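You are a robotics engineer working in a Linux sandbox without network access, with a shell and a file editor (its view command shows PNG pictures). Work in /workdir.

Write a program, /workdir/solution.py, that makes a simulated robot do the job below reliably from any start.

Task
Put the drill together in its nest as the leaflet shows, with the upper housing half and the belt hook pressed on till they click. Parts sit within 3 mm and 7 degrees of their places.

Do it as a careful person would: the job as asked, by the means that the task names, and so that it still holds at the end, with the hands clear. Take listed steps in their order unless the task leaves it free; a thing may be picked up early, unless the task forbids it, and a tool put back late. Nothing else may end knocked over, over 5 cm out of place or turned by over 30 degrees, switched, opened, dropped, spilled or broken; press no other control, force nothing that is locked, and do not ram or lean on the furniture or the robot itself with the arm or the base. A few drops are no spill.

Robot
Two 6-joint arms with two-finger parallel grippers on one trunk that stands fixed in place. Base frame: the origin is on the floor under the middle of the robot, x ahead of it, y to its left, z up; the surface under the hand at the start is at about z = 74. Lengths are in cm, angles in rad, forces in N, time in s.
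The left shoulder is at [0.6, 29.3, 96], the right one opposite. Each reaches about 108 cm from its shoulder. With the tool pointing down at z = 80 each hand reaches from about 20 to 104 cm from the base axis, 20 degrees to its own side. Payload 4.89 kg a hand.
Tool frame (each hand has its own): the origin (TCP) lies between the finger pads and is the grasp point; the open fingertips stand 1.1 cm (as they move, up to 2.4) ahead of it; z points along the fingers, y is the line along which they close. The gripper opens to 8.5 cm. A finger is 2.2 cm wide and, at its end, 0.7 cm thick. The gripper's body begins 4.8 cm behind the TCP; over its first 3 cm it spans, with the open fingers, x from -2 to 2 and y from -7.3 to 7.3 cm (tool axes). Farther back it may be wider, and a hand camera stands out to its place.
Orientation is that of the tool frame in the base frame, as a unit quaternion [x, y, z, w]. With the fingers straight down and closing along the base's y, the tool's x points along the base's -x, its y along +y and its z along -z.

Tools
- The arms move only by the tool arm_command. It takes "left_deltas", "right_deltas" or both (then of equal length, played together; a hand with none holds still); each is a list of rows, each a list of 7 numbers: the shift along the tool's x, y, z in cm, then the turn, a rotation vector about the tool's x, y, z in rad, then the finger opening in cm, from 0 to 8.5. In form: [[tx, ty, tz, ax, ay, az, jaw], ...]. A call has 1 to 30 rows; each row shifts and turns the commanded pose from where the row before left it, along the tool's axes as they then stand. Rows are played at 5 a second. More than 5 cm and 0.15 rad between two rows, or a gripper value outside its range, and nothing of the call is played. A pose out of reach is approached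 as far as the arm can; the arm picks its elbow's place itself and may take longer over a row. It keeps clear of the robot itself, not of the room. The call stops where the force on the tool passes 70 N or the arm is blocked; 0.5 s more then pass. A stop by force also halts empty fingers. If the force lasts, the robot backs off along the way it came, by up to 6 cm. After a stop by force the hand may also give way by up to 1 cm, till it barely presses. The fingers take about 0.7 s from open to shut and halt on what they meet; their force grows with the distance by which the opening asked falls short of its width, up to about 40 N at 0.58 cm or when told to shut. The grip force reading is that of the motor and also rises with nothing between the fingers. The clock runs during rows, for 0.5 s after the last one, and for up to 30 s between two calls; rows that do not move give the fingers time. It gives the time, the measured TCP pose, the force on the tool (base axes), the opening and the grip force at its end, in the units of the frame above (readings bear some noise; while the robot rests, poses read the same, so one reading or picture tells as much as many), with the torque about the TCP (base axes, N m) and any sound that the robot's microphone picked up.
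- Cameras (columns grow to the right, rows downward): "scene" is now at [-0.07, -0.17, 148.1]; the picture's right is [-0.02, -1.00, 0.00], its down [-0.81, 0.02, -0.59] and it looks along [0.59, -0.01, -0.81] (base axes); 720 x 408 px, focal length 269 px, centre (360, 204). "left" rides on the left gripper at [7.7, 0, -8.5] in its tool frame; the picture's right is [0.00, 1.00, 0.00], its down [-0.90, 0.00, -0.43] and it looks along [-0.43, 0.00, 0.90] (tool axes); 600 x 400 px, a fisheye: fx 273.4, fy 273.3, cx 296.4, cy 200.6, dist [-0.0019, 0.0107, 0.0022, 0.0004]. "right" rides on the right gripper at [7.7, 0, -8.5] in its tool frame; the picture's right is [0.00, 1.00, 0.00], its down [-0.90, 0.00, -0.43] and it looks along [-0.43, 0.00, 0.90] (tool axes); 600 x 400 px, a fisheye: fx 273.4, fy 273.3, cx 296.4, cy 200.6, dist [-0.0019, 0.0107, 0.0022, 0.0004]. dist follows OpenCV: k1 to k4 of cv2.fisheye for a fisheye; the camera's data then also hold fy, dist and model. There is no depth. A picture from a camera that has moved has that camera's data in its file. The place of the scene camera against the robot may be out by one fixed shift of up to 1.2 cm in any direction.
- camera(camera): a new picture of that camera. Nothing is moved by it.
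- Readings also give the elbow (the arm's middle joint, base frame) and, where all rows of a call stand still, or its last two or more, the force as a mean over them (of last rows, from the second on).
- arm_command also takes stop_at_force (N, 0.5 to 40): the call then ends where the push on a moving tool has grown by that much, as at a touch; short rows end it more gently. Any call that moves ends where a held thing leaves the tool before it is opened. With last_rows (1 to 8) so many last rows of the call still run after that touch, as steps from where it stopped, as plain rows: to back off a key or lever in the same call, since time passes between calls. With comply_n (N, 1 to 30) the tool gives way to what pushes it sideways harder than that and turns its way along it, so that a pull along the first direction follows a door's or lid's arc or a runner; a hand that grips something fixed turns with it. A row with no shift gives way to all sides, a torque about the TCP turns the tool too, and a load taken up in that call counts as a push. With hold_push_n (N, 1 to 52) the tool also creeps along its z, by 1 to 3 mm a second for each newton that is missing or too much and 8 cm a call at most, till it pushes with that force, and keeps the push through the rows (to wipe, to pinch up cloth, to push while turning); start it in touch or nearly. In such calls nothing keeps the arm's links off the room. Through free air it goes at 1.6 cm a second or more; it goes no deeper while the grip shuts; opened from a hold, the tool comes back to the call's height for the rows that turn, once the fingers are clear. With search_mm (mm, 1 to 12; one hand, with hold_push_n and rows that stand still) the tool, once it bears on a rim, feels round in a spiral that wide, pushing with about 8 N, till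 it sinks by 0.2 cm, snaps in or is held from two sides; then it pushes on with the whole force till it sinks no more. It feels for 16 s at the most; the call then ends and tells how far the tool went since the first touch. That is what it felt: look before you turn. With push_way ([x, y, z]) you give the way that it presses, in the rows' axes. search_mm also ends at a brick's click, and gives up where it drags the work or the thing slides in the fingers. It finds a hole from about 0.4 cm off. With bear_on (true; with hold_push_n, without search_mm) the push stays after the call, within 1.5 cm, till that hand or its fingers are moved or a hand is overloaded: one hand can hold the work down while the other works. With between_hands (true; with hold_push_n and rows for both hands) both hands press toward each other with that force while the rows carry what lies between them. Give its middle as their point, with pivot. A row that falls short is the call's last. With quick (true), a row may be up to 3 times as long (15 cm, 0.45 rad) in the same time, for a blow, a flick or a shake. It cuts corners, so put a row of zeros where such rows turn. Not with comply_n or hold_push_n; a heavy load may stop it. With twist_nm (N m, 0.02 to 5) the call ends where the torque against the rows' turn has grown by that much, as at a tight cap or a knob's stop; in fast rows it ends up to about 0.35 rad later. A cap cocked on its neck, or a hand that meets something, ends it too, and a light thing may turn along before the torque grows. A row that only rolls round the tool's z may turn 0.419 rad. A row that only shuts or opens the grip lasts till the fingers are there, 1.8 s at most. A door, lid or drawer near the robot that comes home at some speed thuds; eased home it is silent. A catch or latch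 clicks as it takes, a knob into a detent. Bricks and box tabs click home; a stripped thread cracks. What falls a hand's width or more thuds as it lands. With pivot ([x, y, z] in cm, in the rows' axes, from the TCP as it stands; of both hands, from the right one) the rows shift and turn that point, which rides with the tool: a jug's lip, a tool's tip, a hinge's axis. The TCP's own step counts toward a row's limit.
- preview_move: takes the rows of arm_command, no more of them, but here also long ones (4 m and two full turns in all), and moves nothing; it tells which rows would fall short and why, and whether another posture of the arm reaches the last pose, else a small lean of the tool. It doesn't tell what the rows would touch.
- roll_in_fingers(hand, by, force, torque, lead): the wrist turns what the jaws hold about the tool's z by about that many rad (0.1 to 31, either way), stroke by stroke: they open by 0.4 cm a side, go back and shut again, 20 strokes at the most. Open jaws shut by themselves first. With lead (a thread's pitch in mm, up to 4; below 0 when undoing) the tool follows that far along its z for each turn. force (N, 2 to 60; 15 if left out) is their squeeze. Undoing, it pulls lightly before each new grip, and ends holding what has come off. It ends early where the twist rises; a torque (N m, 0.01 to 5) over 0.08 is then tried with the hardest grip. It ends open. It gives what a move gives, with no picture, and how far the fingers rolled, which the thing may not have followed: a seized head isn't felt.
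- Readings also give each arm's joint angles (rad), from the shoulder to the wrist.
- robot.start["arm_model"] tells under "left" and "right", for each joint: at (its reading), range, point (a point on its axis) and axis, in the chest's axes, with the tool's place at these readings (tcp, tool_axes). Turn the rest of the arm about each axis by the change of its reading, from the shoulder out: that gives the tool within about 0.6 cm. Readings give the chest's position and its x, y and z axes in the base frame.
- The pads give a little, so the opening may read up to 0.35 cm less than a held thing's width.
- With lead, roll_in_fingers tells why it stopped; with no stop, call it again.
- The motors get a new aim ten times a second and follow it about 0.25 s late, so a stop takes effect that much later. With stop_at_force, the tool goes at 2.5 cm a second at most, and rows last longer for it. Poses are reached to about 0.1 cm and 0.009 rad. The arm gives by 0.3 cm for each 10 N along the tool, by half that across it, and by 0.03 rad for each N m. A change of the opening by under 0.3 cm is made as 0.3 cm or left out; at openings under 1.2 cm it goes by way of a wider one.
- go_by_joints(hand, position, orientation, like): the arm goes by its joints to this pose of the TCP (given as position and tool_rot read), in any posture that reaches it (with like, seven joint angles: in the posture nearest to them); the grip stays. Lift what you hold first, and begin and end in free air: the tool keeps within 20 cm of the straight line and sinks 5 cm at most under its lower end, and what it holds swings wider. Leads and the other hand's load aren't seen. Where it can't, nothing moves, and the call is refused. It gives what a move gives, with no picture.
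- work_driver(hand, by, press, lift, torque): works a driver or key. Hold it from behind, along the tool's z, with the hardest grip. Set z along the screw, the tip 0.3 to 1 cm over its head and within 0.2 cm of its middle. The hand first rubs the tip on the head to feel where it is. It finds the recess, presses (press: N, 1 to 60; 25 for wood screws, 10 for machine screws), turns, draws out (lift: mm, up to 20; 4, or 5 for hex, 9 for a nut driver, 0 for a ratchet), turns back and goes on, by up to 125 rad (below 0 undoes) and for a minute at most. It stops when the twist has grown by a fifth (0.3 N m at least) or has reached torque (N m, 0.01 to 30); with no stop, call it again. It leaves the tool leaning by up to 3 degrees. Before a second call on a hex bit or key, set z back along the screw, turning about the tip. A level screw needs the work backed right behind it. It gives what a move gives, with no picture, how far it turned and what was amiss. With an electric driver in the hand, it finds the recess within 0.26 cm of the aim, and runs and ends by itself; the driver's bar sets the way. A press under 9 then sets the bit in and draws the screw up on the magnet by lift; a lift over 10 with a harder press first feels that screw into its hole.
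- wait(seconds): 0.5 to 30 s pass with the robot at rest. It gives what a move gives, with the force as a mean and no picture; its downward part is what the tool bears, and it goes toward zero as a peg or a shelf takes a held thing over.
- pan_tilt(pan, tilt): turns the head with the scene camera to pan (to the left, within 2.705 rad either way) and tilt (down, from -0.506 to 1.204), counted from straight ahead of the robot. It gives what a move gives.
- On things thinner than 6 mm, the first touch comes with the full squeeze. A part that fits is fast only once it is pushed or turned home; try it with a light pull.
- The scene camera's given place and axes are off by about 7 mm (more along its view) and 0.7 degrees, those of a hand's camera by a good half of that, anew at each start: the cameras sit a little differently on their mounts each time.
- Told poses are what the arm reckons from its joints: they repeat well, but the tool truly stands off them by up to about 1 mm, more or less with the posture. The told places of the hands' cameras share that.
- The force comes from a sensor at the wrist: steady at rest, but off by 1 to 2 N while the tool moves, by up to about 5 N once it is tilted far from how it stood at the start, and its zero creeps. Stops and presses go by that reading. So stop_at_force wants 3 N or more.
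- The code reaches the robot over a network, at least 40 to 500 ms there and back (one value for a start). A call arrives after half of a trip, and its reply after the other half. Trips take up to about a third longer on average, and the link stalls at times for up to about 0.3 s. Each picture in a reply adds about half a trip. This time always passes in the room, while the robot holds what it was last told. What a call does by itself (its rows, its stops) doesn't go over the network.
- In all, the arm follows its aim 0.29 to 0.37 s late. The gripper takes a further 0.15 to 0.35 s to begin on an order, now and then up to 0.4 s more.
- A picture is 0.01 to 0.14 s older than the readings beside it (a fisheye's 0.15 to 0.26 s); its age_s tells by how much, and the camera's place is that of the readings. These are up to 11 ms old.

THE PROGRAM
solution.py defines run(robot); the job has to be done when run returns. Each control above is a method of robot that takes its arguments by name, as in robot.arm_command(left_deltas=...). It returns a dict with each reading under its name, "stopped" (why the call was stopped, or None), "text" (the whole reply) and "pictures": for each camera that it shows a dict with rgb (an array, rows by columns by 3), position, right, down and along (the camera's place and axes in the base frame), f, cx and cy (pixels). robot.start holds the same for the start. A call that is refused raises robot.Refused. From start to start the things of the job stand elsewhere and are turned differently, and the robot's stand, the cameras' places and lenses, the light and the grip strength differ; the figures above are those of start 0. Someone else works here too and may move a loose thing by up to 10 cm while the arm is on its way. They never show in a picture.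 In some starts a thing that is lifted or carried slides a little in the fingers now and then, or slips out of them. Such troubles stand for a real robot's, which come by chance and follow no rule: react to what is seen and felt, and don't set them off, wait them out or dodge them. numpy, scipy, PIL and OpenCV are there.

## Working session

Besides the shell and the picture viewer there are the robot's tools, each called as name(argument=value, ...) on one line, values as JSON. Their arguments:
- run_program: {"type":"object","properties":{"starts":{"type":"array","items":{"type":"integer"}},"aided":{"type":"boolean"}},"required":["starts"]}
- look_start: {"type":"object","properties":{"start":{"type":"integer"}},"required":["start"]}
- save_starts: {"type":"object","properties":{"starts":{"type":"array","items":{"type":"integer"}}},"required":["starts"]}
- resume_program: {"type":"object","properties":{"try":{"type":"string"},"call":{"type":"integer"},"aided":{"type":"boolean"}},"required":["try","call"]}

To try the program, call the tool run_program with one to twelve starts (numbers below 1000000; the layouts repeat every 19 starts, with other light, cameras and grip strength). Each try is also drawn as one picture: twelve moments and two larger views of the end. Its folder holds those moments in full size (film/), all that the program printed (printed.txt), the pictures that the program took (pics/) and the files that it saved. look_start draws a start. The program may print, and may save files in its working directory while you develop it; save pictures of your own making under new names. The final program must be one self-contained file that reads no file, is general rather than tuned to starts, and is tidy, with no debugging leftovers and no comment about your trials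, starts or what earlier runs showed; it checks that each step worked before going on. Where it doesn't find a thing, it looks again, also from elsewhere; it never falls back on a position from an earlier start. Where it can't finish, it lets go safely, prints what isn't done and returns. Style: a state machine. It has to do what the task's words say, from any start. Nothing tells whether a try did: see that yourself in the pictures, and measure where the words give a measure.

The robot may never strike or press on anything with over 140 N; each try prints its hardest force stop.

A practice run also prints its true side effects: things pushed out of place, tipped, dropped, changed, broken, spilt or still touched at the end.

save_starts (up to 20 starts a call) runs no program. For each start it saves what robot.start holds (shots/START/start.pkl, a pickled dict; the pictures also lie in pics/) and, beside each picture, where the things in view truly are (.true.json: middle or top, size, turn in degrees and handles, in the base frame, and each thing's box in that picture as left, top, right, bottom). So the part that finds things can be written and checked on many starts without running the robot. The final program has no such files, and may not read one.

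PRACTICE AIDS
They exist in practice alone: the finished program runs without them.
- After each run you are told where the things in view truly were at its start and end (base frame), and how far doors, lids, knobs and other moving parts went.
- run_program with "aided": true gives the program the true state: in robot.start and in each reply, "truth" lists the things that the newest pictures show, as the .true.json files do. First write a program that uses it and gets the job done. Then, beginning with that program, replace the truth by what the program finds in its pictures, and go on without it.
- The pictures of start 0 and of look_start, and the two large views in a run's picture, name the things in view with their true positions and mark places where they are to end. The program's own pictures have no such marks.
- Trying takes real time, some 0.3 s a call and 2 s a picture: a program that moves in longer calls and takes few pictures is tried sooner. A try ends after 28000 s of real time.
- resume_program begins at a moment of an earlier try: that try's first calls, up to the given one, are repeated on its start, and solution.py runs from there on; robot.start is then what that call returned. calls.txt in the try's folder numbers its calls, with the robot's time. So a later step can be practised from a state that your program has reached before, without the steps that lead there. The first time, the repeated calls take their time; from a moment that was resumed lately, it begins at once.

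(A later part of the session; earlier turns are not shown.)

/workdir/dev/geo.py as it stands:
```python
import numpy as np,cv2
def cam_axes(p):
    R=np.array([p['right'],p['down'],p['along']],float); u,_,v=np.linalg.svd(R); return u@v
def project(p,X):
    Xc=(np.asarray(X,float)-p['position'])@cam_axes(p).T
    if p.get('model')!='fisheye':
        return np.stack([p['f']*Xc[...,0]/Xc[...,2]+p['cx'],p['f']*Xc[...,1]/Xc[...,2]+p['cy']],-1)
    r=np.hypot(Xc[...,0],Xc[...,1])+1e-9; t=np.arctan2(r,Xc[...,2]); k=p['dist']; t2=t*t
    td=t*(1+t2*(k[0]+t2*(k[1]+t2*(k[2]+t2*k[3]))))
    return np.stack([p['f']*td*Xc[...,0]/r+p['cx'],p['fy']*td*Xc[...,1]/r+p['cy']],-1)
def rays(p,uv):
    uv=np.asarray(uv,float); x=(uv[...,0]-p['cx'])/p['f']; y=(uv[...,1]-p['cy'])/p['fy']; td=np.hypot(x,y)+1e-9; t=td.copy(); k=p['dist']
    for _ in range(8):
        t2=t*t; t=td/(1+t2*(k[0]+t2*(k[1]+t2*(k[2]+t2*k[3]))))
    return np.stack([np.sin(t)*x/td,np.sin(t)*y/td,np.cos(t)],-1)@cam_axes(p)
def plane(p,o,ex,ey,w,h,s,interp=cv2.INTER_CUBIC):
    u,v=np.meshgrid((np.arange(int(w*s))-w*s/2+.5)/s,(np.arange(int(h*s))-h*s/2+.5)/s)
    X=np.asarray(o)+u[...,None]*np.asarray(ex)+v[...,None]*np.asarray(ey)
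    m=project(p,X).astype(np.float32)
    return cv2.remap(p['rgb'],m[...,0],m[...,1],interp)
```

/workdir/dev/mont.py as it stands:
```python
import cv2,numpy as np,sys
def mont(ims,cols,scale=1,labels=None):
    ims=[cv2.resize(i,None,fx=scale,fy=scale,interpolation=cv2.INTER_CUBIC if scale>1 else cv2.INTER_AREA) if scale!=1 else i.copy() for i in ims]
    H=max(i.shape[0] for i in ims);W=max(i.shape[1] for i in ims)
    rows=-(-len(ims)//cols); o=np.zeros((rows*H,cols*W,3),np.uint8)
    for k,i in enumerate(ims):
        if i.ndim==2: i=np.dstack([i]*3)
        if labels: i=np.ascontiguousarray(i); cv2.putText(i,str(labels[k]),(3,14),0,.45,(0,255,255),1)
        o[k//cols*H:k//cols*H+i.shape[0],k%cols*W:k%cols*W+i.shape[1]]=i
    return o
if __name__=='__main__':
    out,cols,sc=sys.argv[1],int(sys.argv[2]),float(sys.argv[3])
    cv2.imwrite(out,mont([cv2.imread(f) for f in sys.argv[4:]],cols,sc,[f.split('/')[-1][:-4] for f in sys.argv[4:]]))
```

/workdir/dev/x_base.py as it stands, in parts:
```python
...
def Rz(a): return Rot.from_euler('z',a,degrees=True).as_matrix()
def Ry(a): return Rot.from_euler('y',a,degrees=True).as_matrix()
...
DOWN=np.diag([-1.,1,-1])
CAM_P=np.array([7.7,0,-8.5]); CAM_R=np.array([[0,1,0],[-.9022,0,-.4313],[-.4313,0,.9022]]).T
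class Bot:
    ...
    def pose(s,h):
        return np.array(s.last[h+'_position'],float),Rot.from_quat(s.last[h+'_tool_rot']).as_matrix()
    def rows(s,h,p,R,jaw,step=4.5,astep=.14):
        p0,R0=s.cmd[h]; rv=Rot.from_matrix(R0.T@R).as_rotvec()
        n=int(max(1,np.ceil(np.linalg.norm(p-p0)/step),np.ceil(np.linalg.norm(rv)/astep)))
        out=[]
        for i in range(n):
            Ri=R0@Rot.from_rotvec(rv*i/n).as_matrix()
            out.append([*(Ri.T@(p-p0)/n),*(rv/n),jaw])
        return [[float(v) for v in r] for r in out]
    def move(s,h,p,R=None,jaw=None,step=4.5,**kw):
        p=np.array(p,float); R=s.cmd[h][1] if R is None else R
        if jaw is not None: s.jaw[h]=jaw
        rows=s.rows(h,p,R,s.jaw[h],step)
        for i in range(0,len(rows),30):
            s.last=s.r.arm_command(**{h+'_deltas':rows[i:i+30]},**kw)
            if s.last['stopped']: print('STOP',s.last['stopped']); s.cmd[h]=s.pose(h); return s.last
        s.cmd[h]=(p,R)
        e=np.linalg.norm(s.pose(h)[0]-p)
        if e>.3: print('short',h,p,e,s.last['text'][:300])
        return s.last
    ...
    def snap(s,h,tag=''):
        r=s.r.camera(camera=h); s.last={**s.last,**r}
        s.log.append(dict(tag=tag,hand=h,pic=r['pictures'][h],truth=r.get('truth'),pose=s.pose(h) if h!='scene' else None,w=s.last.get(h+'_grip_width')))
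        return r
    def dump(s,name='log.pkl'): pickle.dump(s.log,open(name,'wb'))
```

run_program(starts=[0])

```text
start 0: the program ran to its end; ended at 37 s after 42 calls; force stops 0; side effects: none; picture: runs/004_start0/film.png
truly, at the start (base frame, cm): lower housing half middle [59.4, 13.0, 76.3], turned -90.0 degrees; drive unit middle [49.8, -16.3, 77.2], turned -21.0 degrees; speed trigger middle [62.7, -53.9, 74.9], turned -33.0 degrees; motor controller middle [43.0, -45.5, 74.9], turned 87.0 degrees; terminal block middle [45.0, -37.9, 75.4], turned -113.0 degrees; lamp module middle [65.2, -15.5, 75.7], turned 62.0 degrees; gear selector middle [62.1, -34.9, 74.9], turned -101.0 degrees; reversing bar middle [51.5, -48.5, 77.4], turned -90.0 degrees; upper housing half middle [57.6, 33.5, 76.3], turned -169.0 degrees; belt hook middle [43.9, 22.6, 74.7], turned -178.0 degrees
truly, at the end (base frame, cm): lower housing half middle [59.4, 13.0, 76.3], turned -90.0 degrees; drive unit middle [49.8, -16.3, 77.2], turned -21.0 degrees; speed trigger middle [62.7, -53.9, 74.9], turned -33.0 degrees; motor controller middle [43.0, -45.5, 74.9], turned 87.0 degrees; terminal block middle [45.0, -37.9, 75.4], turned -113.0 degrees; lamp module middle [65.2, -15.5, 75.7], turned 62.0 degrees; gear selector middle [62.1, -34.9, 74.9], turned -101.0 degrees; reversing bar middle [51.5, -48.5, 77.4], turned -90.0 degrees; upper housing half middle [57.6, 33.5, 76.3], turned -169.0 degrees; belt hook middle [43.9, 22.6, 74.7], turned -178.0 degrees
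 21.8
left_position: [87.93, -3.61, 95.13]
left_tool_rot: [0.031, 0.828, -0.02, 0.56]
left_ft_force: [1.8, -0.4, -0.1]
left_wrist_torque: [0.04, 0.07, 0.05]
left_grip_width: 8.52
left_grasp_force: 0.2
left_joint angles: [0.454, 1.042, 0.0, 1.138, 3.344, 1.925, 0.147]
left_elbow: [38.7, 25.3, 
short left [87.77555945 -7.94247026 95.30299401] 12.434304136048352 time_s: 24.1
left_position: [88.5, 4.47, 95.17]
left_tool_rot: [0.03, 0.828, -0.02, 0.56]
left_ft_force: [1.7, -0.1, -0.3]
left_wrist_torque: [-0.01, 0.05, -0.03]
left_grip_width: 8.52
left_grasp_force: 0.0
left_joint angles: [0.346, 0.965, 0.0, 1.307, 3.447, 1.826, 0.103]
left_elbow: [38.6, 29.49, 
short left [8.83339595e+01 3.83297449e-02 9.53029940e+01] 12.326094892653584 time_s: 26.4
left_position: [89.09, 12.34, 95.13]
left_tool_rot: [0.031, 0.828, -0.021, 0.56]
left_ft_force: [2.1, -0.1, 0.2]
left_wrist_torque: [0.01, 0.12, -0.01]
left_grip_width: 8.52
left_grasp_force: 0.0
left_joint angles: [0.23, 0.909, 0.0, 1.429, 3.526, 1.714, 0.058]
left_elbow: [38.5, 33.7, 
short left [84.74195945  0.28952974 88.16699401] 12.320698657597152 time_s: 28.6
left_position: [85.43, 12.59, 88.01]
left_tool_rot: [0.031, 0.827, -0.021, 0.561]
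left_ft_force: [1.7, 0.1, -0.2]
left_wrist_torque: [0.01, 0.07, -0.04]
left_grip_width: 8.52
left_grasp_force: 0.0
left_joint angles: [0.239, 0.984, 0.0, 1.536, 3.707, 1.724, 0.061]
left_elbow: [40.21, 32.
short left [ 83.90435945 -11.68167026  88.16699401] 12.33965599203522 time_s: 31.0
left_position: [84.56, 0.64, 88.05]
left_tool_rot: [0.03, 0.828, -0.02, 0.56]
left_ft_force: [1.8, 0.3, -0.6]
left_wrist_torque: [-0.02, 0.02, -0.09]
left_grip_width: 8.52
left_grasp_force: 0.0
left_joint angles: [0.421, 1.059, 0.0, 1.34, 3.567, 1.894, 0.133]
left_elbow: [39.59, 26.18, 
short left [ 82.78755945 -27.64327026  88.16699401] 12.42100273959511 time_s: 33.6
left_position: [83.45, -15.24, 88.13]
left_tool_rot: [0.029, 0.828, -0.019, 0.56]
left_ft_force: [1.6, 0.1, -0.5]
left_wrist_torque: [-0.01, 0.04, -0.04]
left_grip_width: 8.52
left_grasp_force: 0.1
left_joint angles: [0.618, 1.241, 0.0, 0.916, 3.288, 2.075, 0.223]
left_elbow: [38.31, 18
short left [ 60.   0. 105.] 12.414584165408039 time_s: 37.2
left_position: [60.77, 12.39, 104.87]
left_tool_rot: [0.031, 0.828, -0.021, 0.56]
left_ft_force: [2.3, -0.2, -0.4]
left_wrist_torque: [0.02, 0.05, -0.01]
left_grip_width: 8.52
left_grasp_force: 0.0
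left_joint angles: [0.393, 0.325, 0.0, 2.185, 3.683, 1.864, 0.12]
left_elbow: [18.29, 36.
```

```bash
cd /workdir; head -c 1500 runs/004_start0/printed.txt; head -12 runs/004_start0/calls.txt | cut -c1-400;python3 -c "
import pickle,cv2,sys
sys.path.insert(0,'dev')
from mont import *
from geo import *
L=pickle.load(open('runs/004_start0/log.pkl','rb'))
for l in L: print(l['uv'],l['pose'][0])
cv2.imwrite('v/a.png',mont([l['pic']['rgb'][::-1,::-1,::-1] for l in L[:12]],4,.7))
"
```

```text
short left [ 90.69975945 -24.18667026 103.33099401] 4.612607361022251 time_s: 13.0
left_position: [90.9, -19.58, 103.21]
left_tool_rot: [0.029, 0.829, -0.018, 0.559]
left_ft_force: [2.0, 0.0, -0.4]
left_wrist_torque: [0.0, 0.06, -0.04]
left_grip_width: 8.52
left_grasp_force: 0.0
left_joint angles: [0.611, 1.471, 0.0, 0.021, 2.623, 2.07, 0.218]
left_elbow: [40.3, 17.18
short left [ 90.14135945 -32.16747026 103.33099401] 12.43363649558285 time_s: 15.0
left_position: [90.77, -19.75, 103.25]
left_tool_rot: [0.03, 0.828, -0.019, 0.56]
left_ft_force: [2.1, 0.1, -0.5]
left_wrist_torque: [0.0, 0.06, -0.06]
left_grip_width: 8.52
left_grasp_force: 0.0
left_joint angles: [0.613, 1.473, 0.0, 0.019, 2.623, 2.07, 0.22]
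left_elbow: [40.21, 17.1, 
short left [ 86.10035945 -31.88487026  95.30299401] 12.463488894575747 time_s: 17.4
left_position: [86.78, -19.44, 95.26]
left_tool_rot: [0.03, 0.827, -0.02, 0.561]
left_ft_force: [1.9, 0.2, 0.4]
left_wrist_torque: [0.02, 0.13, -0.05]
left_grip_width: 8.52
left_grasp_force: 0.0
left_joint angles: [0.637, 1.3, 0.0, 0.585, 3.016, 2.093, 0.23]
left_elbow: [38.5, 17.09, 10
short left [ 86.65875945 -23.90407026  95.30299401] 12.402596818494704 time_s: 19.6
left_position: [87.33, -11.52, 95.21]
left_tool_rot: [0.03, 0.827, -0.02, 0.56]
left_ft_force: [2.3, -0.1, -0.2]
left_wrist_torque: [0.0, 0.09, -0.02]
left_grip_width: 8.52
left_grasp_force: 0.0
left_joint angles: [0.55, 1.145, 0.0, 0.918, 3.208, 2.012, 0.188]
left_elbow: [38.6, 21.2, 1
short left [ 81 1.5 s arm_command
2 3.9 s arm_command
3 6.2 s arm_command
4 7.3 s wait
5 7.3 s camera
6 8.4 s arm_command
7 9.5 s wait
8 9.6 s camera
9 10.7 s arm_command
10 11.7 s wait
11 11.8 s camera
12 13.0 s arm_command
(-16, 8) [ 92.28  -0.27 103.24]
(-8, 8) [ 91.76  -8.22 103.27]
(0, 8) [ 91.23 -16.17 103.29]
(8, 8) [ 90.9  -19.58 103.21]
(16, 8) [ 90.77 -19.75 103.25]
(16, -1) [ 86.78 -19.44  95.26]
(8, -1) [ 87.33 -11.52  95.21]
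(0, -1) [87.93 -3.61 95.13]
(-8, -1) [88.5   4.47 95.17]
(-16, -1) [89.09 12.34 95.13]
(-16, -9.0) [85.43 12.59 88.01]
(-4, -9.0) [84.56  0.64 88.05]
(12, -9.0) [ 83.45 -15.24  88.13]
```

View /workdir/v/a.png

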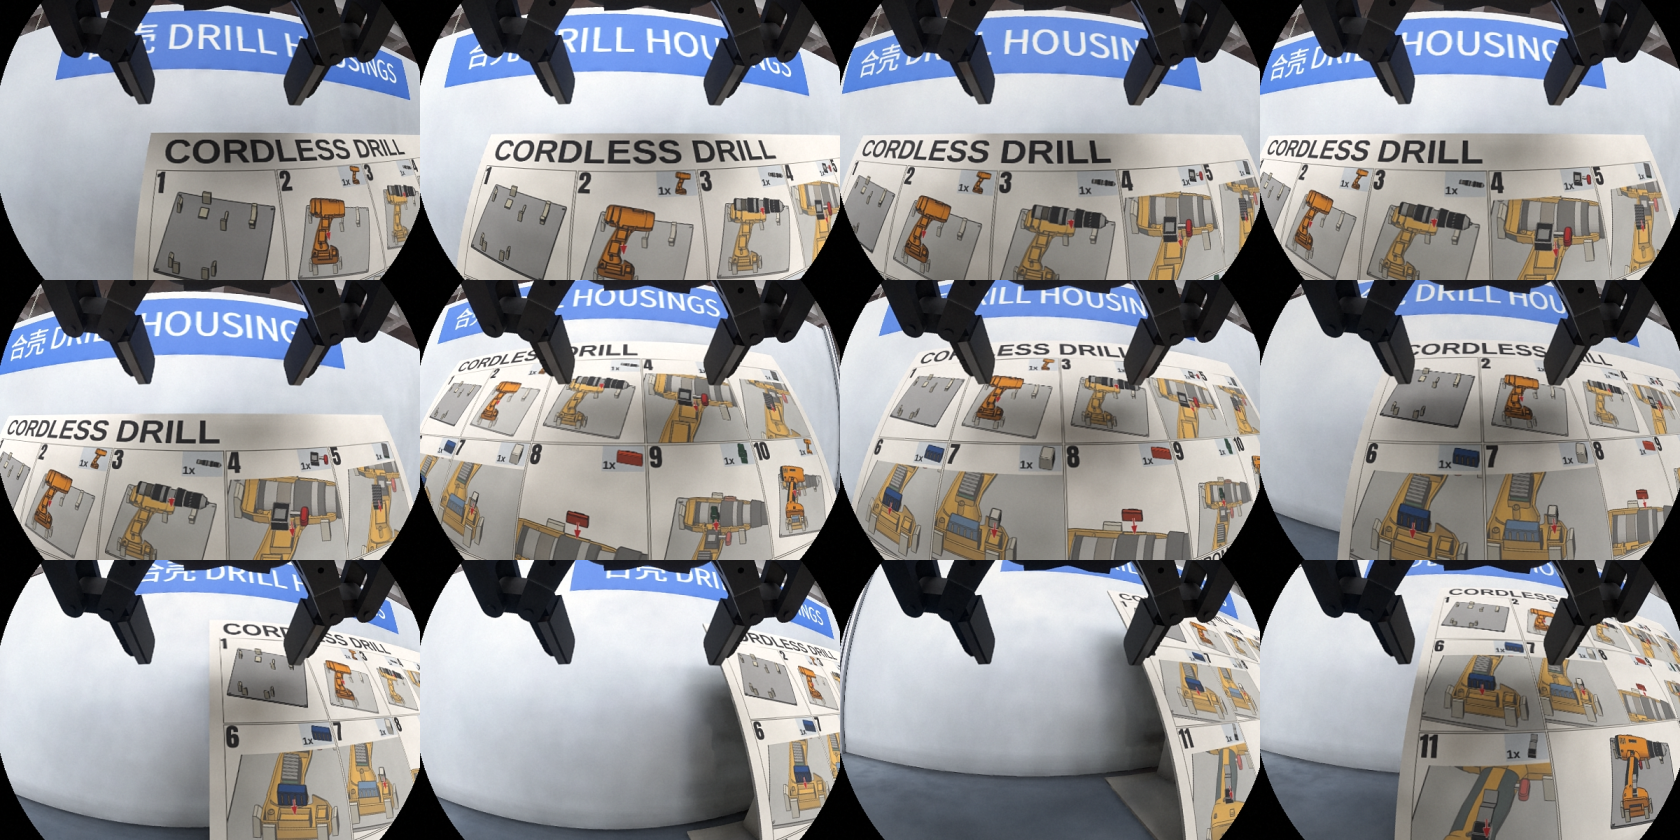

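```bash
cd /workdir; python3 -c "
import pickle,cv2,sys
sys.path.insert(0,'dev')
from mont import *
from geo import *
L=pickle.load(open('runs/004_start0/log.pkl','rb'))
o=np.array([86.74,-15.89,87.25]); ex=np.array([-0.0698,-0.9976,0]); up=np.array([0.449,-0.0314,0.892])
S=[(1,-8,7.5),(2,0,7.5),(3,8,7.5),(8,-16,-1),(6,-8,-1),(5,8,-1)]
def g(i): i=i.astype(float); return np.clip(i*240/np.percentile(i,97),0,255).astype(np.uint8)
cv2.imwrite('v/a.png',mont([g(plane(L[i]['pic'],o+u*ex+v*up,ex,-up,9,9,60)[...,::-1]) for i,u,v in S],3))
"
```

```text
(no output)
```

View /workdir/v/a.png

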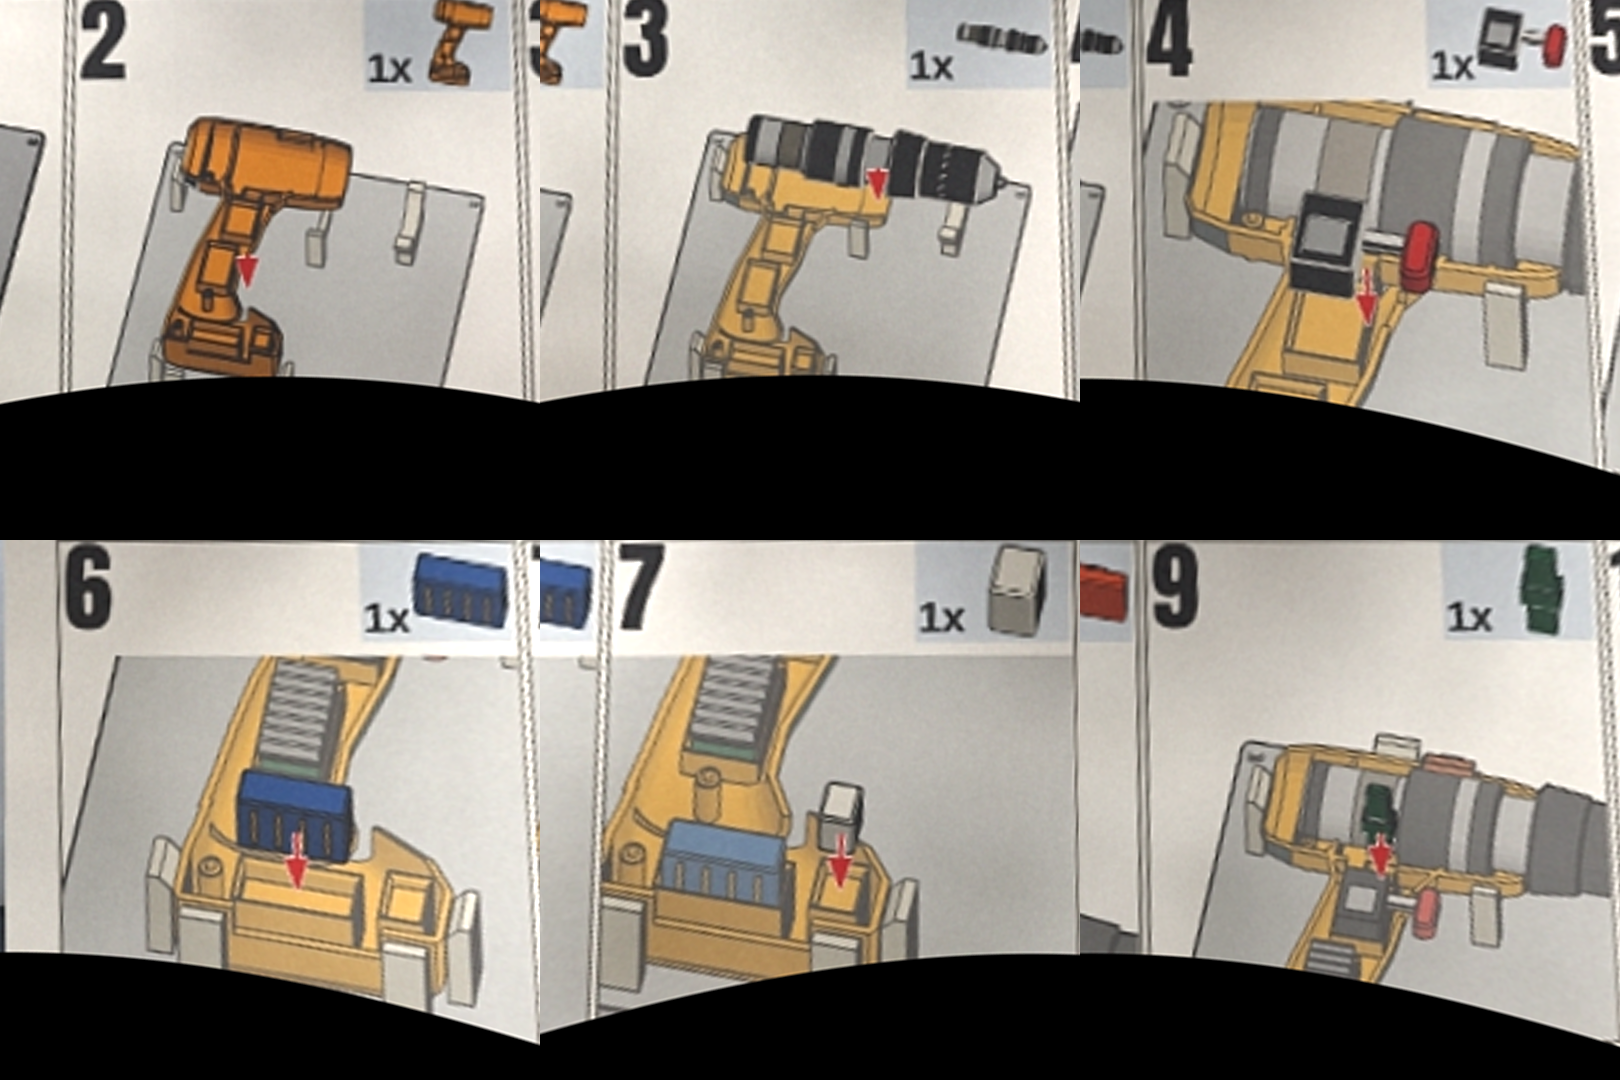

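```bash
cd /workdir; python3 -c "
import pickle,cv2,sys,numpy as np
sys.path.insert(0,'dev')
from mont import *
ims=[];lab=[]
for s in range(19):
  d=pickle.load(open(f'shots/{s}/start.pkl','rb'))
  for c in ('left','right'):
    im=d['pictures'][c]['rgb']; g=cv2.cvtColor(im,cv2.COLOR_RGB2GRAY).astype(np.float32)
    a=np.hypot(cv2.Sobel(g,-1,1,0),cv2.Sobel(g,-1,0,1)); gb=cv2.GaussianBlur(g,(0,0),1.5); b=np.hypot(cv2.Sobel(gb,-1,1,0),cv2.Sobel(gb,-1,0,1))
    n=g-cv2.medianBlur(g,5)
    print(s,c,'sharp %.2f noise %.2f'%(np.percentile(a,99.5)/np.percentile(b,99.5),np.median(abs(n[50:250,100:500]))),np.median(im[20:250,100:500].reshape(-1,3),0))
    ims.append(im[230:400,120:480,::-1]);lab.append(f'{s}{c}')
cv2.imwrite('v/a.png',mont(ims[:24],4,1,lab))
"
```

```text
0 left sharp 2.11 noise 1.00 [101. 107. 116.]
0 right sharp 1.57 noise 1.00 [107. 119. 135.]
1 left sharp 1.59 noise 1.00 [122. 133. 142.]
1 right sharp 1.78 noise 1.00 [118. 132. 145.]
2 left sharp 1.78 noise 1.00 [104. 111. 121.]
2 right sharp 2.04 noise 1.00 [110. 123. 138.]
3 left sharp 1.64 noise 1.00 [109. 117. 123.]
3 right sharp 1.74 noise 1.00 [108. 117. 126.]
4 left sharp 1.54 noise 1.00 [ 90.  99. 107.]
4 right sharp 1.79 noise 1.00 [118. 125. 130.]
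5 left sharp 1.70 noise 1.00 [110. 116. 123.]
5 right sharp 1.89 noise 1.00 [126. 137. 148.]
6 left sharp 1.74 noise 1.00 [ 93.  99. 103.]
6 right sharp 1.97 noise 1.00 [121. 135. 146.]
7 left sharp 1.79 noise 1.00 [105. 107. 107.]
7 right sharp 1.82 noise 1.00 [ 99. 107. 109.]
8 left sharp 1.88 noise 1.00 [ 87.  99. 114.]
8 right sharp 2.12 noise 1.00 [ 95. 108. 129.]
9 left sharp 1.92 noise 1.00 [83. 91. 98.]
9 right sharp 1.60 noise 1.00 [ 88. 101. 114.]
10 left sharp 2.13 noise 2.00 [85. 91. 95.]
10 right sharp 1.81 noise 1.00 [107. 116. 124.]
11 left sharp 2.14 noise 1.00 [105. 117. 131.]
11 right sharp 1.67 noise 1.00 [ 99. 116. 134.]
12 left sharp 1.74 noise 1.00 [107. 115. 126.]
12 right sharp 1.93 noise 1.00 [149. 162. 171.]
13 left sharp 1.93 noise 1.00 [122. 130. 137.]
13 right sharp 1.86 noise 1.00 [119. 122. 126.]
14 left sharp 1.61 noise 1.00 [103. 113. 116.]
14 right sharp 2.17 noise 1.00 [115. 132. 141.]
15 left sharp 1.98 noise 2.00 [127. 146. 165.]
15 right sharp 1.93 noise 1.00 [124. 143. 163.]
16 left sharp 1.84 noise 1.00 [ 94. 100. 106.]
16 right sharp 1.79 noise 1.00 [ 91.  97. 103.]
17 left sharp 1.98 noise 1.00 [119. 127. 125.]
17 right sharp 2.04 noise 1.00 [114. 123. 130.]
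18 left sharp 1.84 noise 1.00 [119. 132. 146.]
18 right sharp 1.62 noise 1.00 [105. 114. 125.]
```

View /workdir/v/a.png

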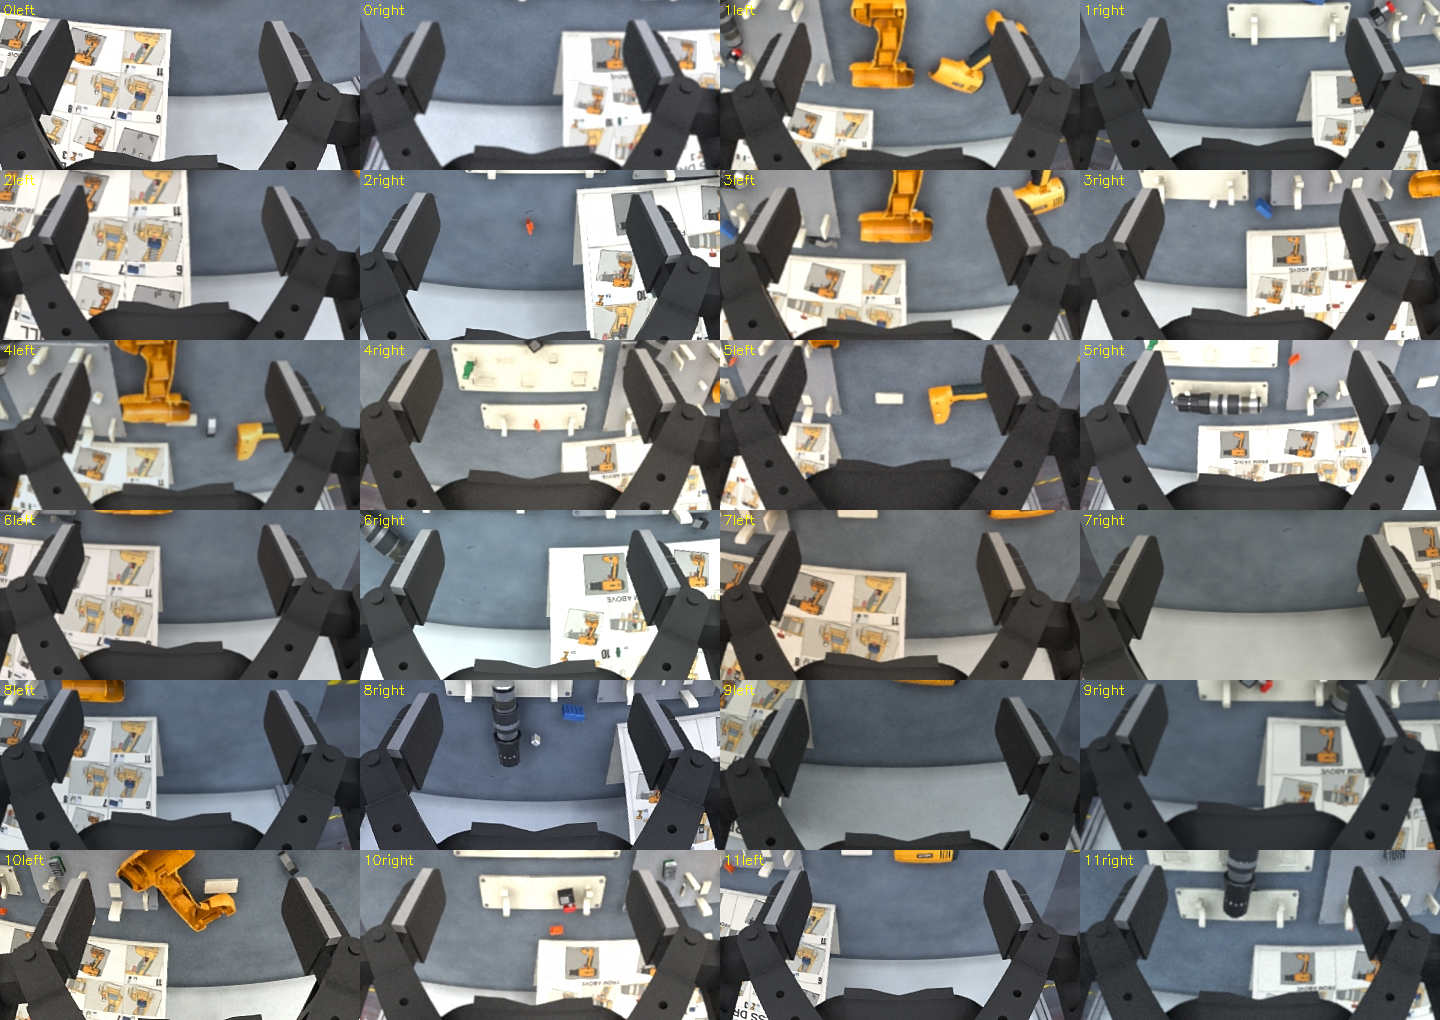

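```bash
cd /workdir; python3 - <<'E'
import re
s=open('dev/x_base.py').read()
s=s.replace("""        if e>.3: print('short',h,p,e,s.last['text'][:300])""","""        if e>.3: print('short',h,p,e); s.cmd[h]=s.pose(h)""")
s=s.replace("""        rows=s.rows(h,p,R,s.jaw[h],step)
""","""        rows=s.rows(h,p,R,s.jaw[h],step)+[[0,0,0,0,0,0,s.jaw[h]]]*2
""")
s+='''
    def orbit(s,h,t,yaws,dz=5.,tilt=0,tag='',dx=0):
        for y in yaws:
            R=Rz(y)@Ry(tilt)@DOWN
            s.yawto(h,np.array(t)-R@np.array([dx,0,dz]),y,tilt); s.snap(h,tag)
    def yawto(s,h,p,y,tilt=0):
        R0=s.cmd[h][1]; y0=np.degrees(np.arctan2(-R0[0,1],R0[1,1]))
        if abs(y-y0)>150: s.move(h,(s.cmd[h][0]+p)/2,Rz((y+y0)/2)@Ry(tilt)@DOWN)
        s.move(h,p,Rz(y)@Ry(tilt)@DOWN)
'''
open('dev/x_base.py','w').write(s)
E
cat > dev/e3.py <<'E'
def run(robot):
    b=Bot(robot)
    T={t['name']:t for t in robot.start['truth']}
    b.move('left',[50,55,105])
    a=np.radians(-87);ex=np.array([np.cos(a),np.sin(a),0]);bb=np.array([-ex[1],ex[0],0])
    up=bb*.45+np.array([0,0,.892]); o=np.array([82.4,5.4,74])-bb*9.65+up*14.85
    n=np.cross(up,ex)
    if n[0]<0: n=-n
    a=np.radians(5)
    zt=np.cos(a)*n+np.sin(a)*up; xt=np.sin(a)*n-np.cos(a)*up; R=np.array([xt,np.cross(zt,xt),zt]).T
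    b.move('right',[58,-10,105],R)
    for v,us in ((5,(16,8,0,-8,-16)),(-4,(-16,-8,0,8,16))):
      for u in us:
        c=o+u*ex+v*up-n*11.2
        b.move('right',c-R@CAM_P,R); b.snap('right','leaf')
        b.log[-1]['uv']=(u,v)
    a=np.radians(-12)
    zt=np.cos(a)*n+np.sin(a)*up; xt=np.sin(a)*n-np.cos(a)*up; R=np.array([xt,np.cross(zt,xt),zt]).T
    for u in (12,-4,-16):
        c=o+u*ex-7*up-n*13.5
        b.move('right',c-R@CAM_P,R); b.snap('right','leaf'); b.log[-1]['uv']=(u,-9)
    b.move('right',[55,-10,100],R)
    b.move('right',[55,-10,100],DOWN)
    for n in ['speed trigger','motor controller','terminal block','lamp module','gear selector','reversing bar']:
        t=np.array(T[n]['centre'])
        b.yawto('right',t+[0,0,14],-135)
        b.orbit('right',t,(-135,-90,-45,0,45,90,135),dz=6 if n=='reversing bar' else 5,tag=n,dx=2)
        b.yawto('right',t+[0,0,14],0)
        b.yawto('right',t+[7.7,0,6],0,0); b.snap('right',n)
        b.yawto('right',t+[0,0,14],0)
    b.dump()
E
cat dev/x_base.py dev/e3.py > solution.py
```

```text
(no output)
```

run_program(starts=[2], aided=true)

```text
start 2: the program ran to its end; ended at 260 s after 144 calls; force stops 0; side effects: none; picture: runs/005_start2/film.png
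truly, at the start (base frame, cm): lower housing half middle [59.4, 28.0, 76.3], turned -90.0 degrees; drive unit middle [53.2, 1.1, 77.3], turned 6.0 degrees; speed trigger middle [41.2, -9.7, 74.9], turned 0.0 degrees; motor controller middle [47.3, -30.5, 75.2], turned -109.0 degrees; terminal block middle [61.3, -16.7, 74.6], turned -71.0 degrees; lamp module middle [64.9, -34.7, 74.5], turned -94.0 degrees; gear selector middle [81.2, -23.4, 74.9], turned 10.0 degrees; reversing bar middle [51.5, -33.5, 77.4], turned -90.0 degrees; upper housing half middle [65.1, 54.3, 76.3], turned 141.0 degrees; belt hook middle [47.9, 47.6, 74.7], turned 113.0 degrees; leaflet middle [82.4, 5.4, 87.3], turned -87.0 degrees
truly, at the end (base frame, cm): lower housing half middle [59.4, 28.0, 76.3], turned -90.0 degrees; drive unit middle [53.2, 1.1, 77.3], turned 6.0 degrees; speed trigger middle [41.2, -9.7, 74.9], turned 0.0 degrees; motor controller middle [47.3, -30.5, 75.2], turned -109.0 degrees; terminal block middle [61.3, -16.7, 74.6], turned -71.0 degrees; lamp module middle [64.9, -34.7, 74.5], turned -94.0 degrees; gear selector middle [81.2, -23.4, 74.9], turned 10.0 degrees; reversing bar middle [54.5, -28.4, 75.2], turned 22.0 degrees; upper housing half middle [65.1, 54.3, 76.3], turned 141.0 degrees; belt hook middle [47.9, 47.6, 74.7], turned 113.0 degrees
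short right [ 47.3 -32.5  80.2] 0.6382005954243555
short right [ 48.71421356 -31.91421356  80.2       ] 0.7356398256233515
short right [ 88.9 -23.4  80.9] 0.30610455730028086
```

```bash
cd /workdir; python3 -c "
import pickle,cv2,sys
sys.path.insert(0,'dev')
from mont import *
from geo import *
L=pickle.load(open('runs/005_start2/log.pkl','rb'))
a=np.radians(-87);ex=np.array([np.cos(a),np.sin(a),0]);bb=np.array([-ex[1],ex[0],0])
up=bb*.45+np.array([0,0,.892]); o=np.array([82.4,5.4,74])-bb*9.65+up*14.85
S=[(4,-16,7.5),(0,16,7.5),(7,0,-1),(8,8,-1),(9,16,-1),(12,-16,-9.5),(11,-4,-9.5),(10,12,-9.5),(3,-8,7.5)]
def g(i): i=i.astype(float); return np.clip(i*240/np.percentile(i,97),0,255).astype(np.uint8)
cv2.imwrite('v/a.png',mont([g(plane(L[i]['pic'],o+u*ex+v*up,ex,-up,9,9,55)[...,::-1]) for i,u,v in S],3))
"
```

```text
(no output)
```

View /workdir/v/a.png

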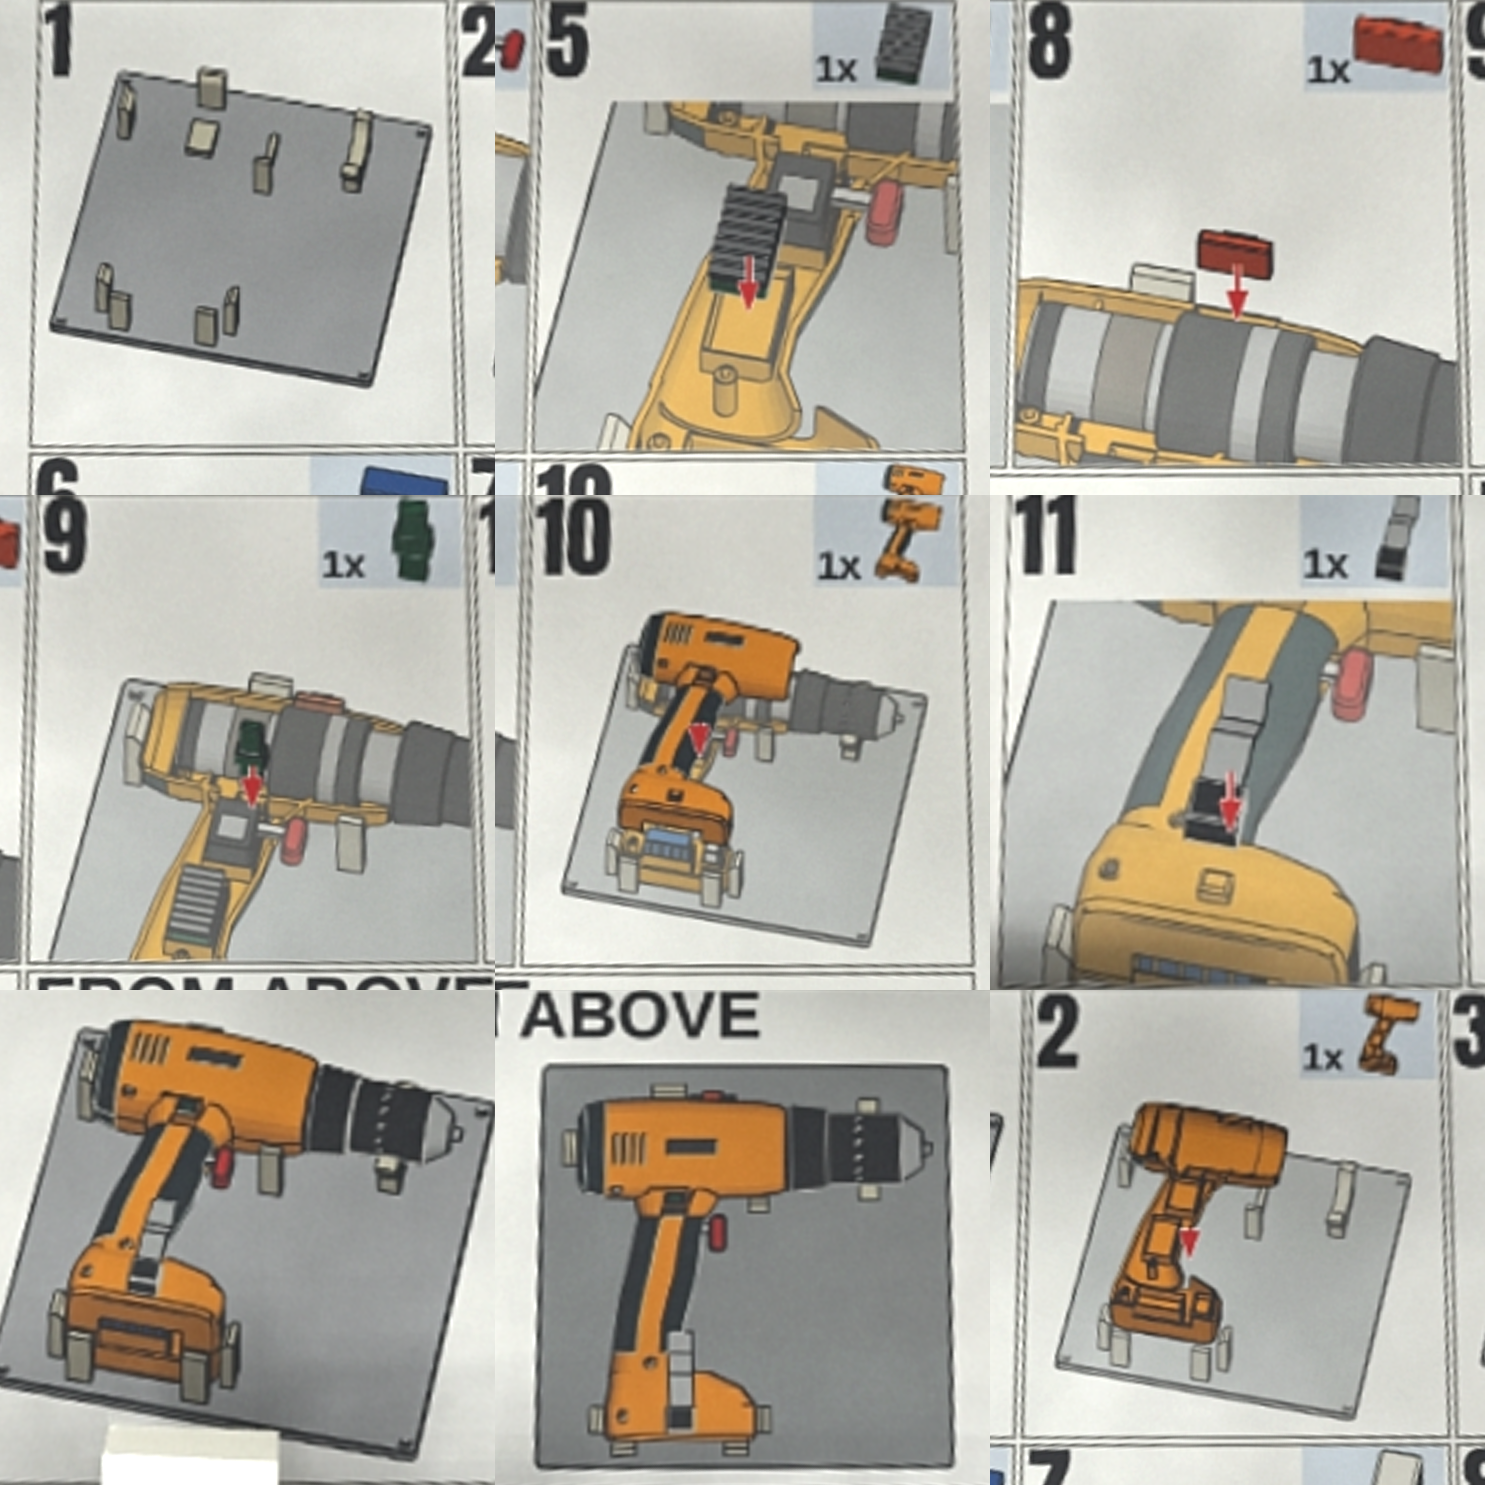

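```bash
cd /workdir; cat >> dev/geo.py <<'E'
def look(p,t,size,px,upv=(0,0,1)):
    """virtual pinhole view centred on t"""
    t=np.asarray(t,float); z=t-p['position']; z/=np.linalg.norm(z); y=-np.asarray(upv,float); y=y-z*(y@z)
    if np.linalg.norm(y)<.2: y=np.array([-1.,0,0]); y=y-z*(y@z)
    y/=np.linalg.norm(y); x=np.cross(y,z)
    return plane(p,t,x,y,size,size,px/size)
def gam(i,g=.7): return (255*(i/255.)**g).astype(np.uint8)
E
python3 -c "
import pickle,cv2,sys
sys.path.insert(0,'dev')
from mont import *
from geo import *
L=pickle.load(open('runs/005_start2/log.pkl','rb'))
ims=[]
for l in L:
    if l['tag']=='leaf': continue
    T={t['name']:t for t in l['truth']}[l['tag']]
    ims.append(gam(look(l['pic'],T['centre'],max(T['size'])*1.25+1.3,225))[...,::-1])
cv2.imwrite('v/a.png',mont(ims,8))
"
```

```text
(no output)
```

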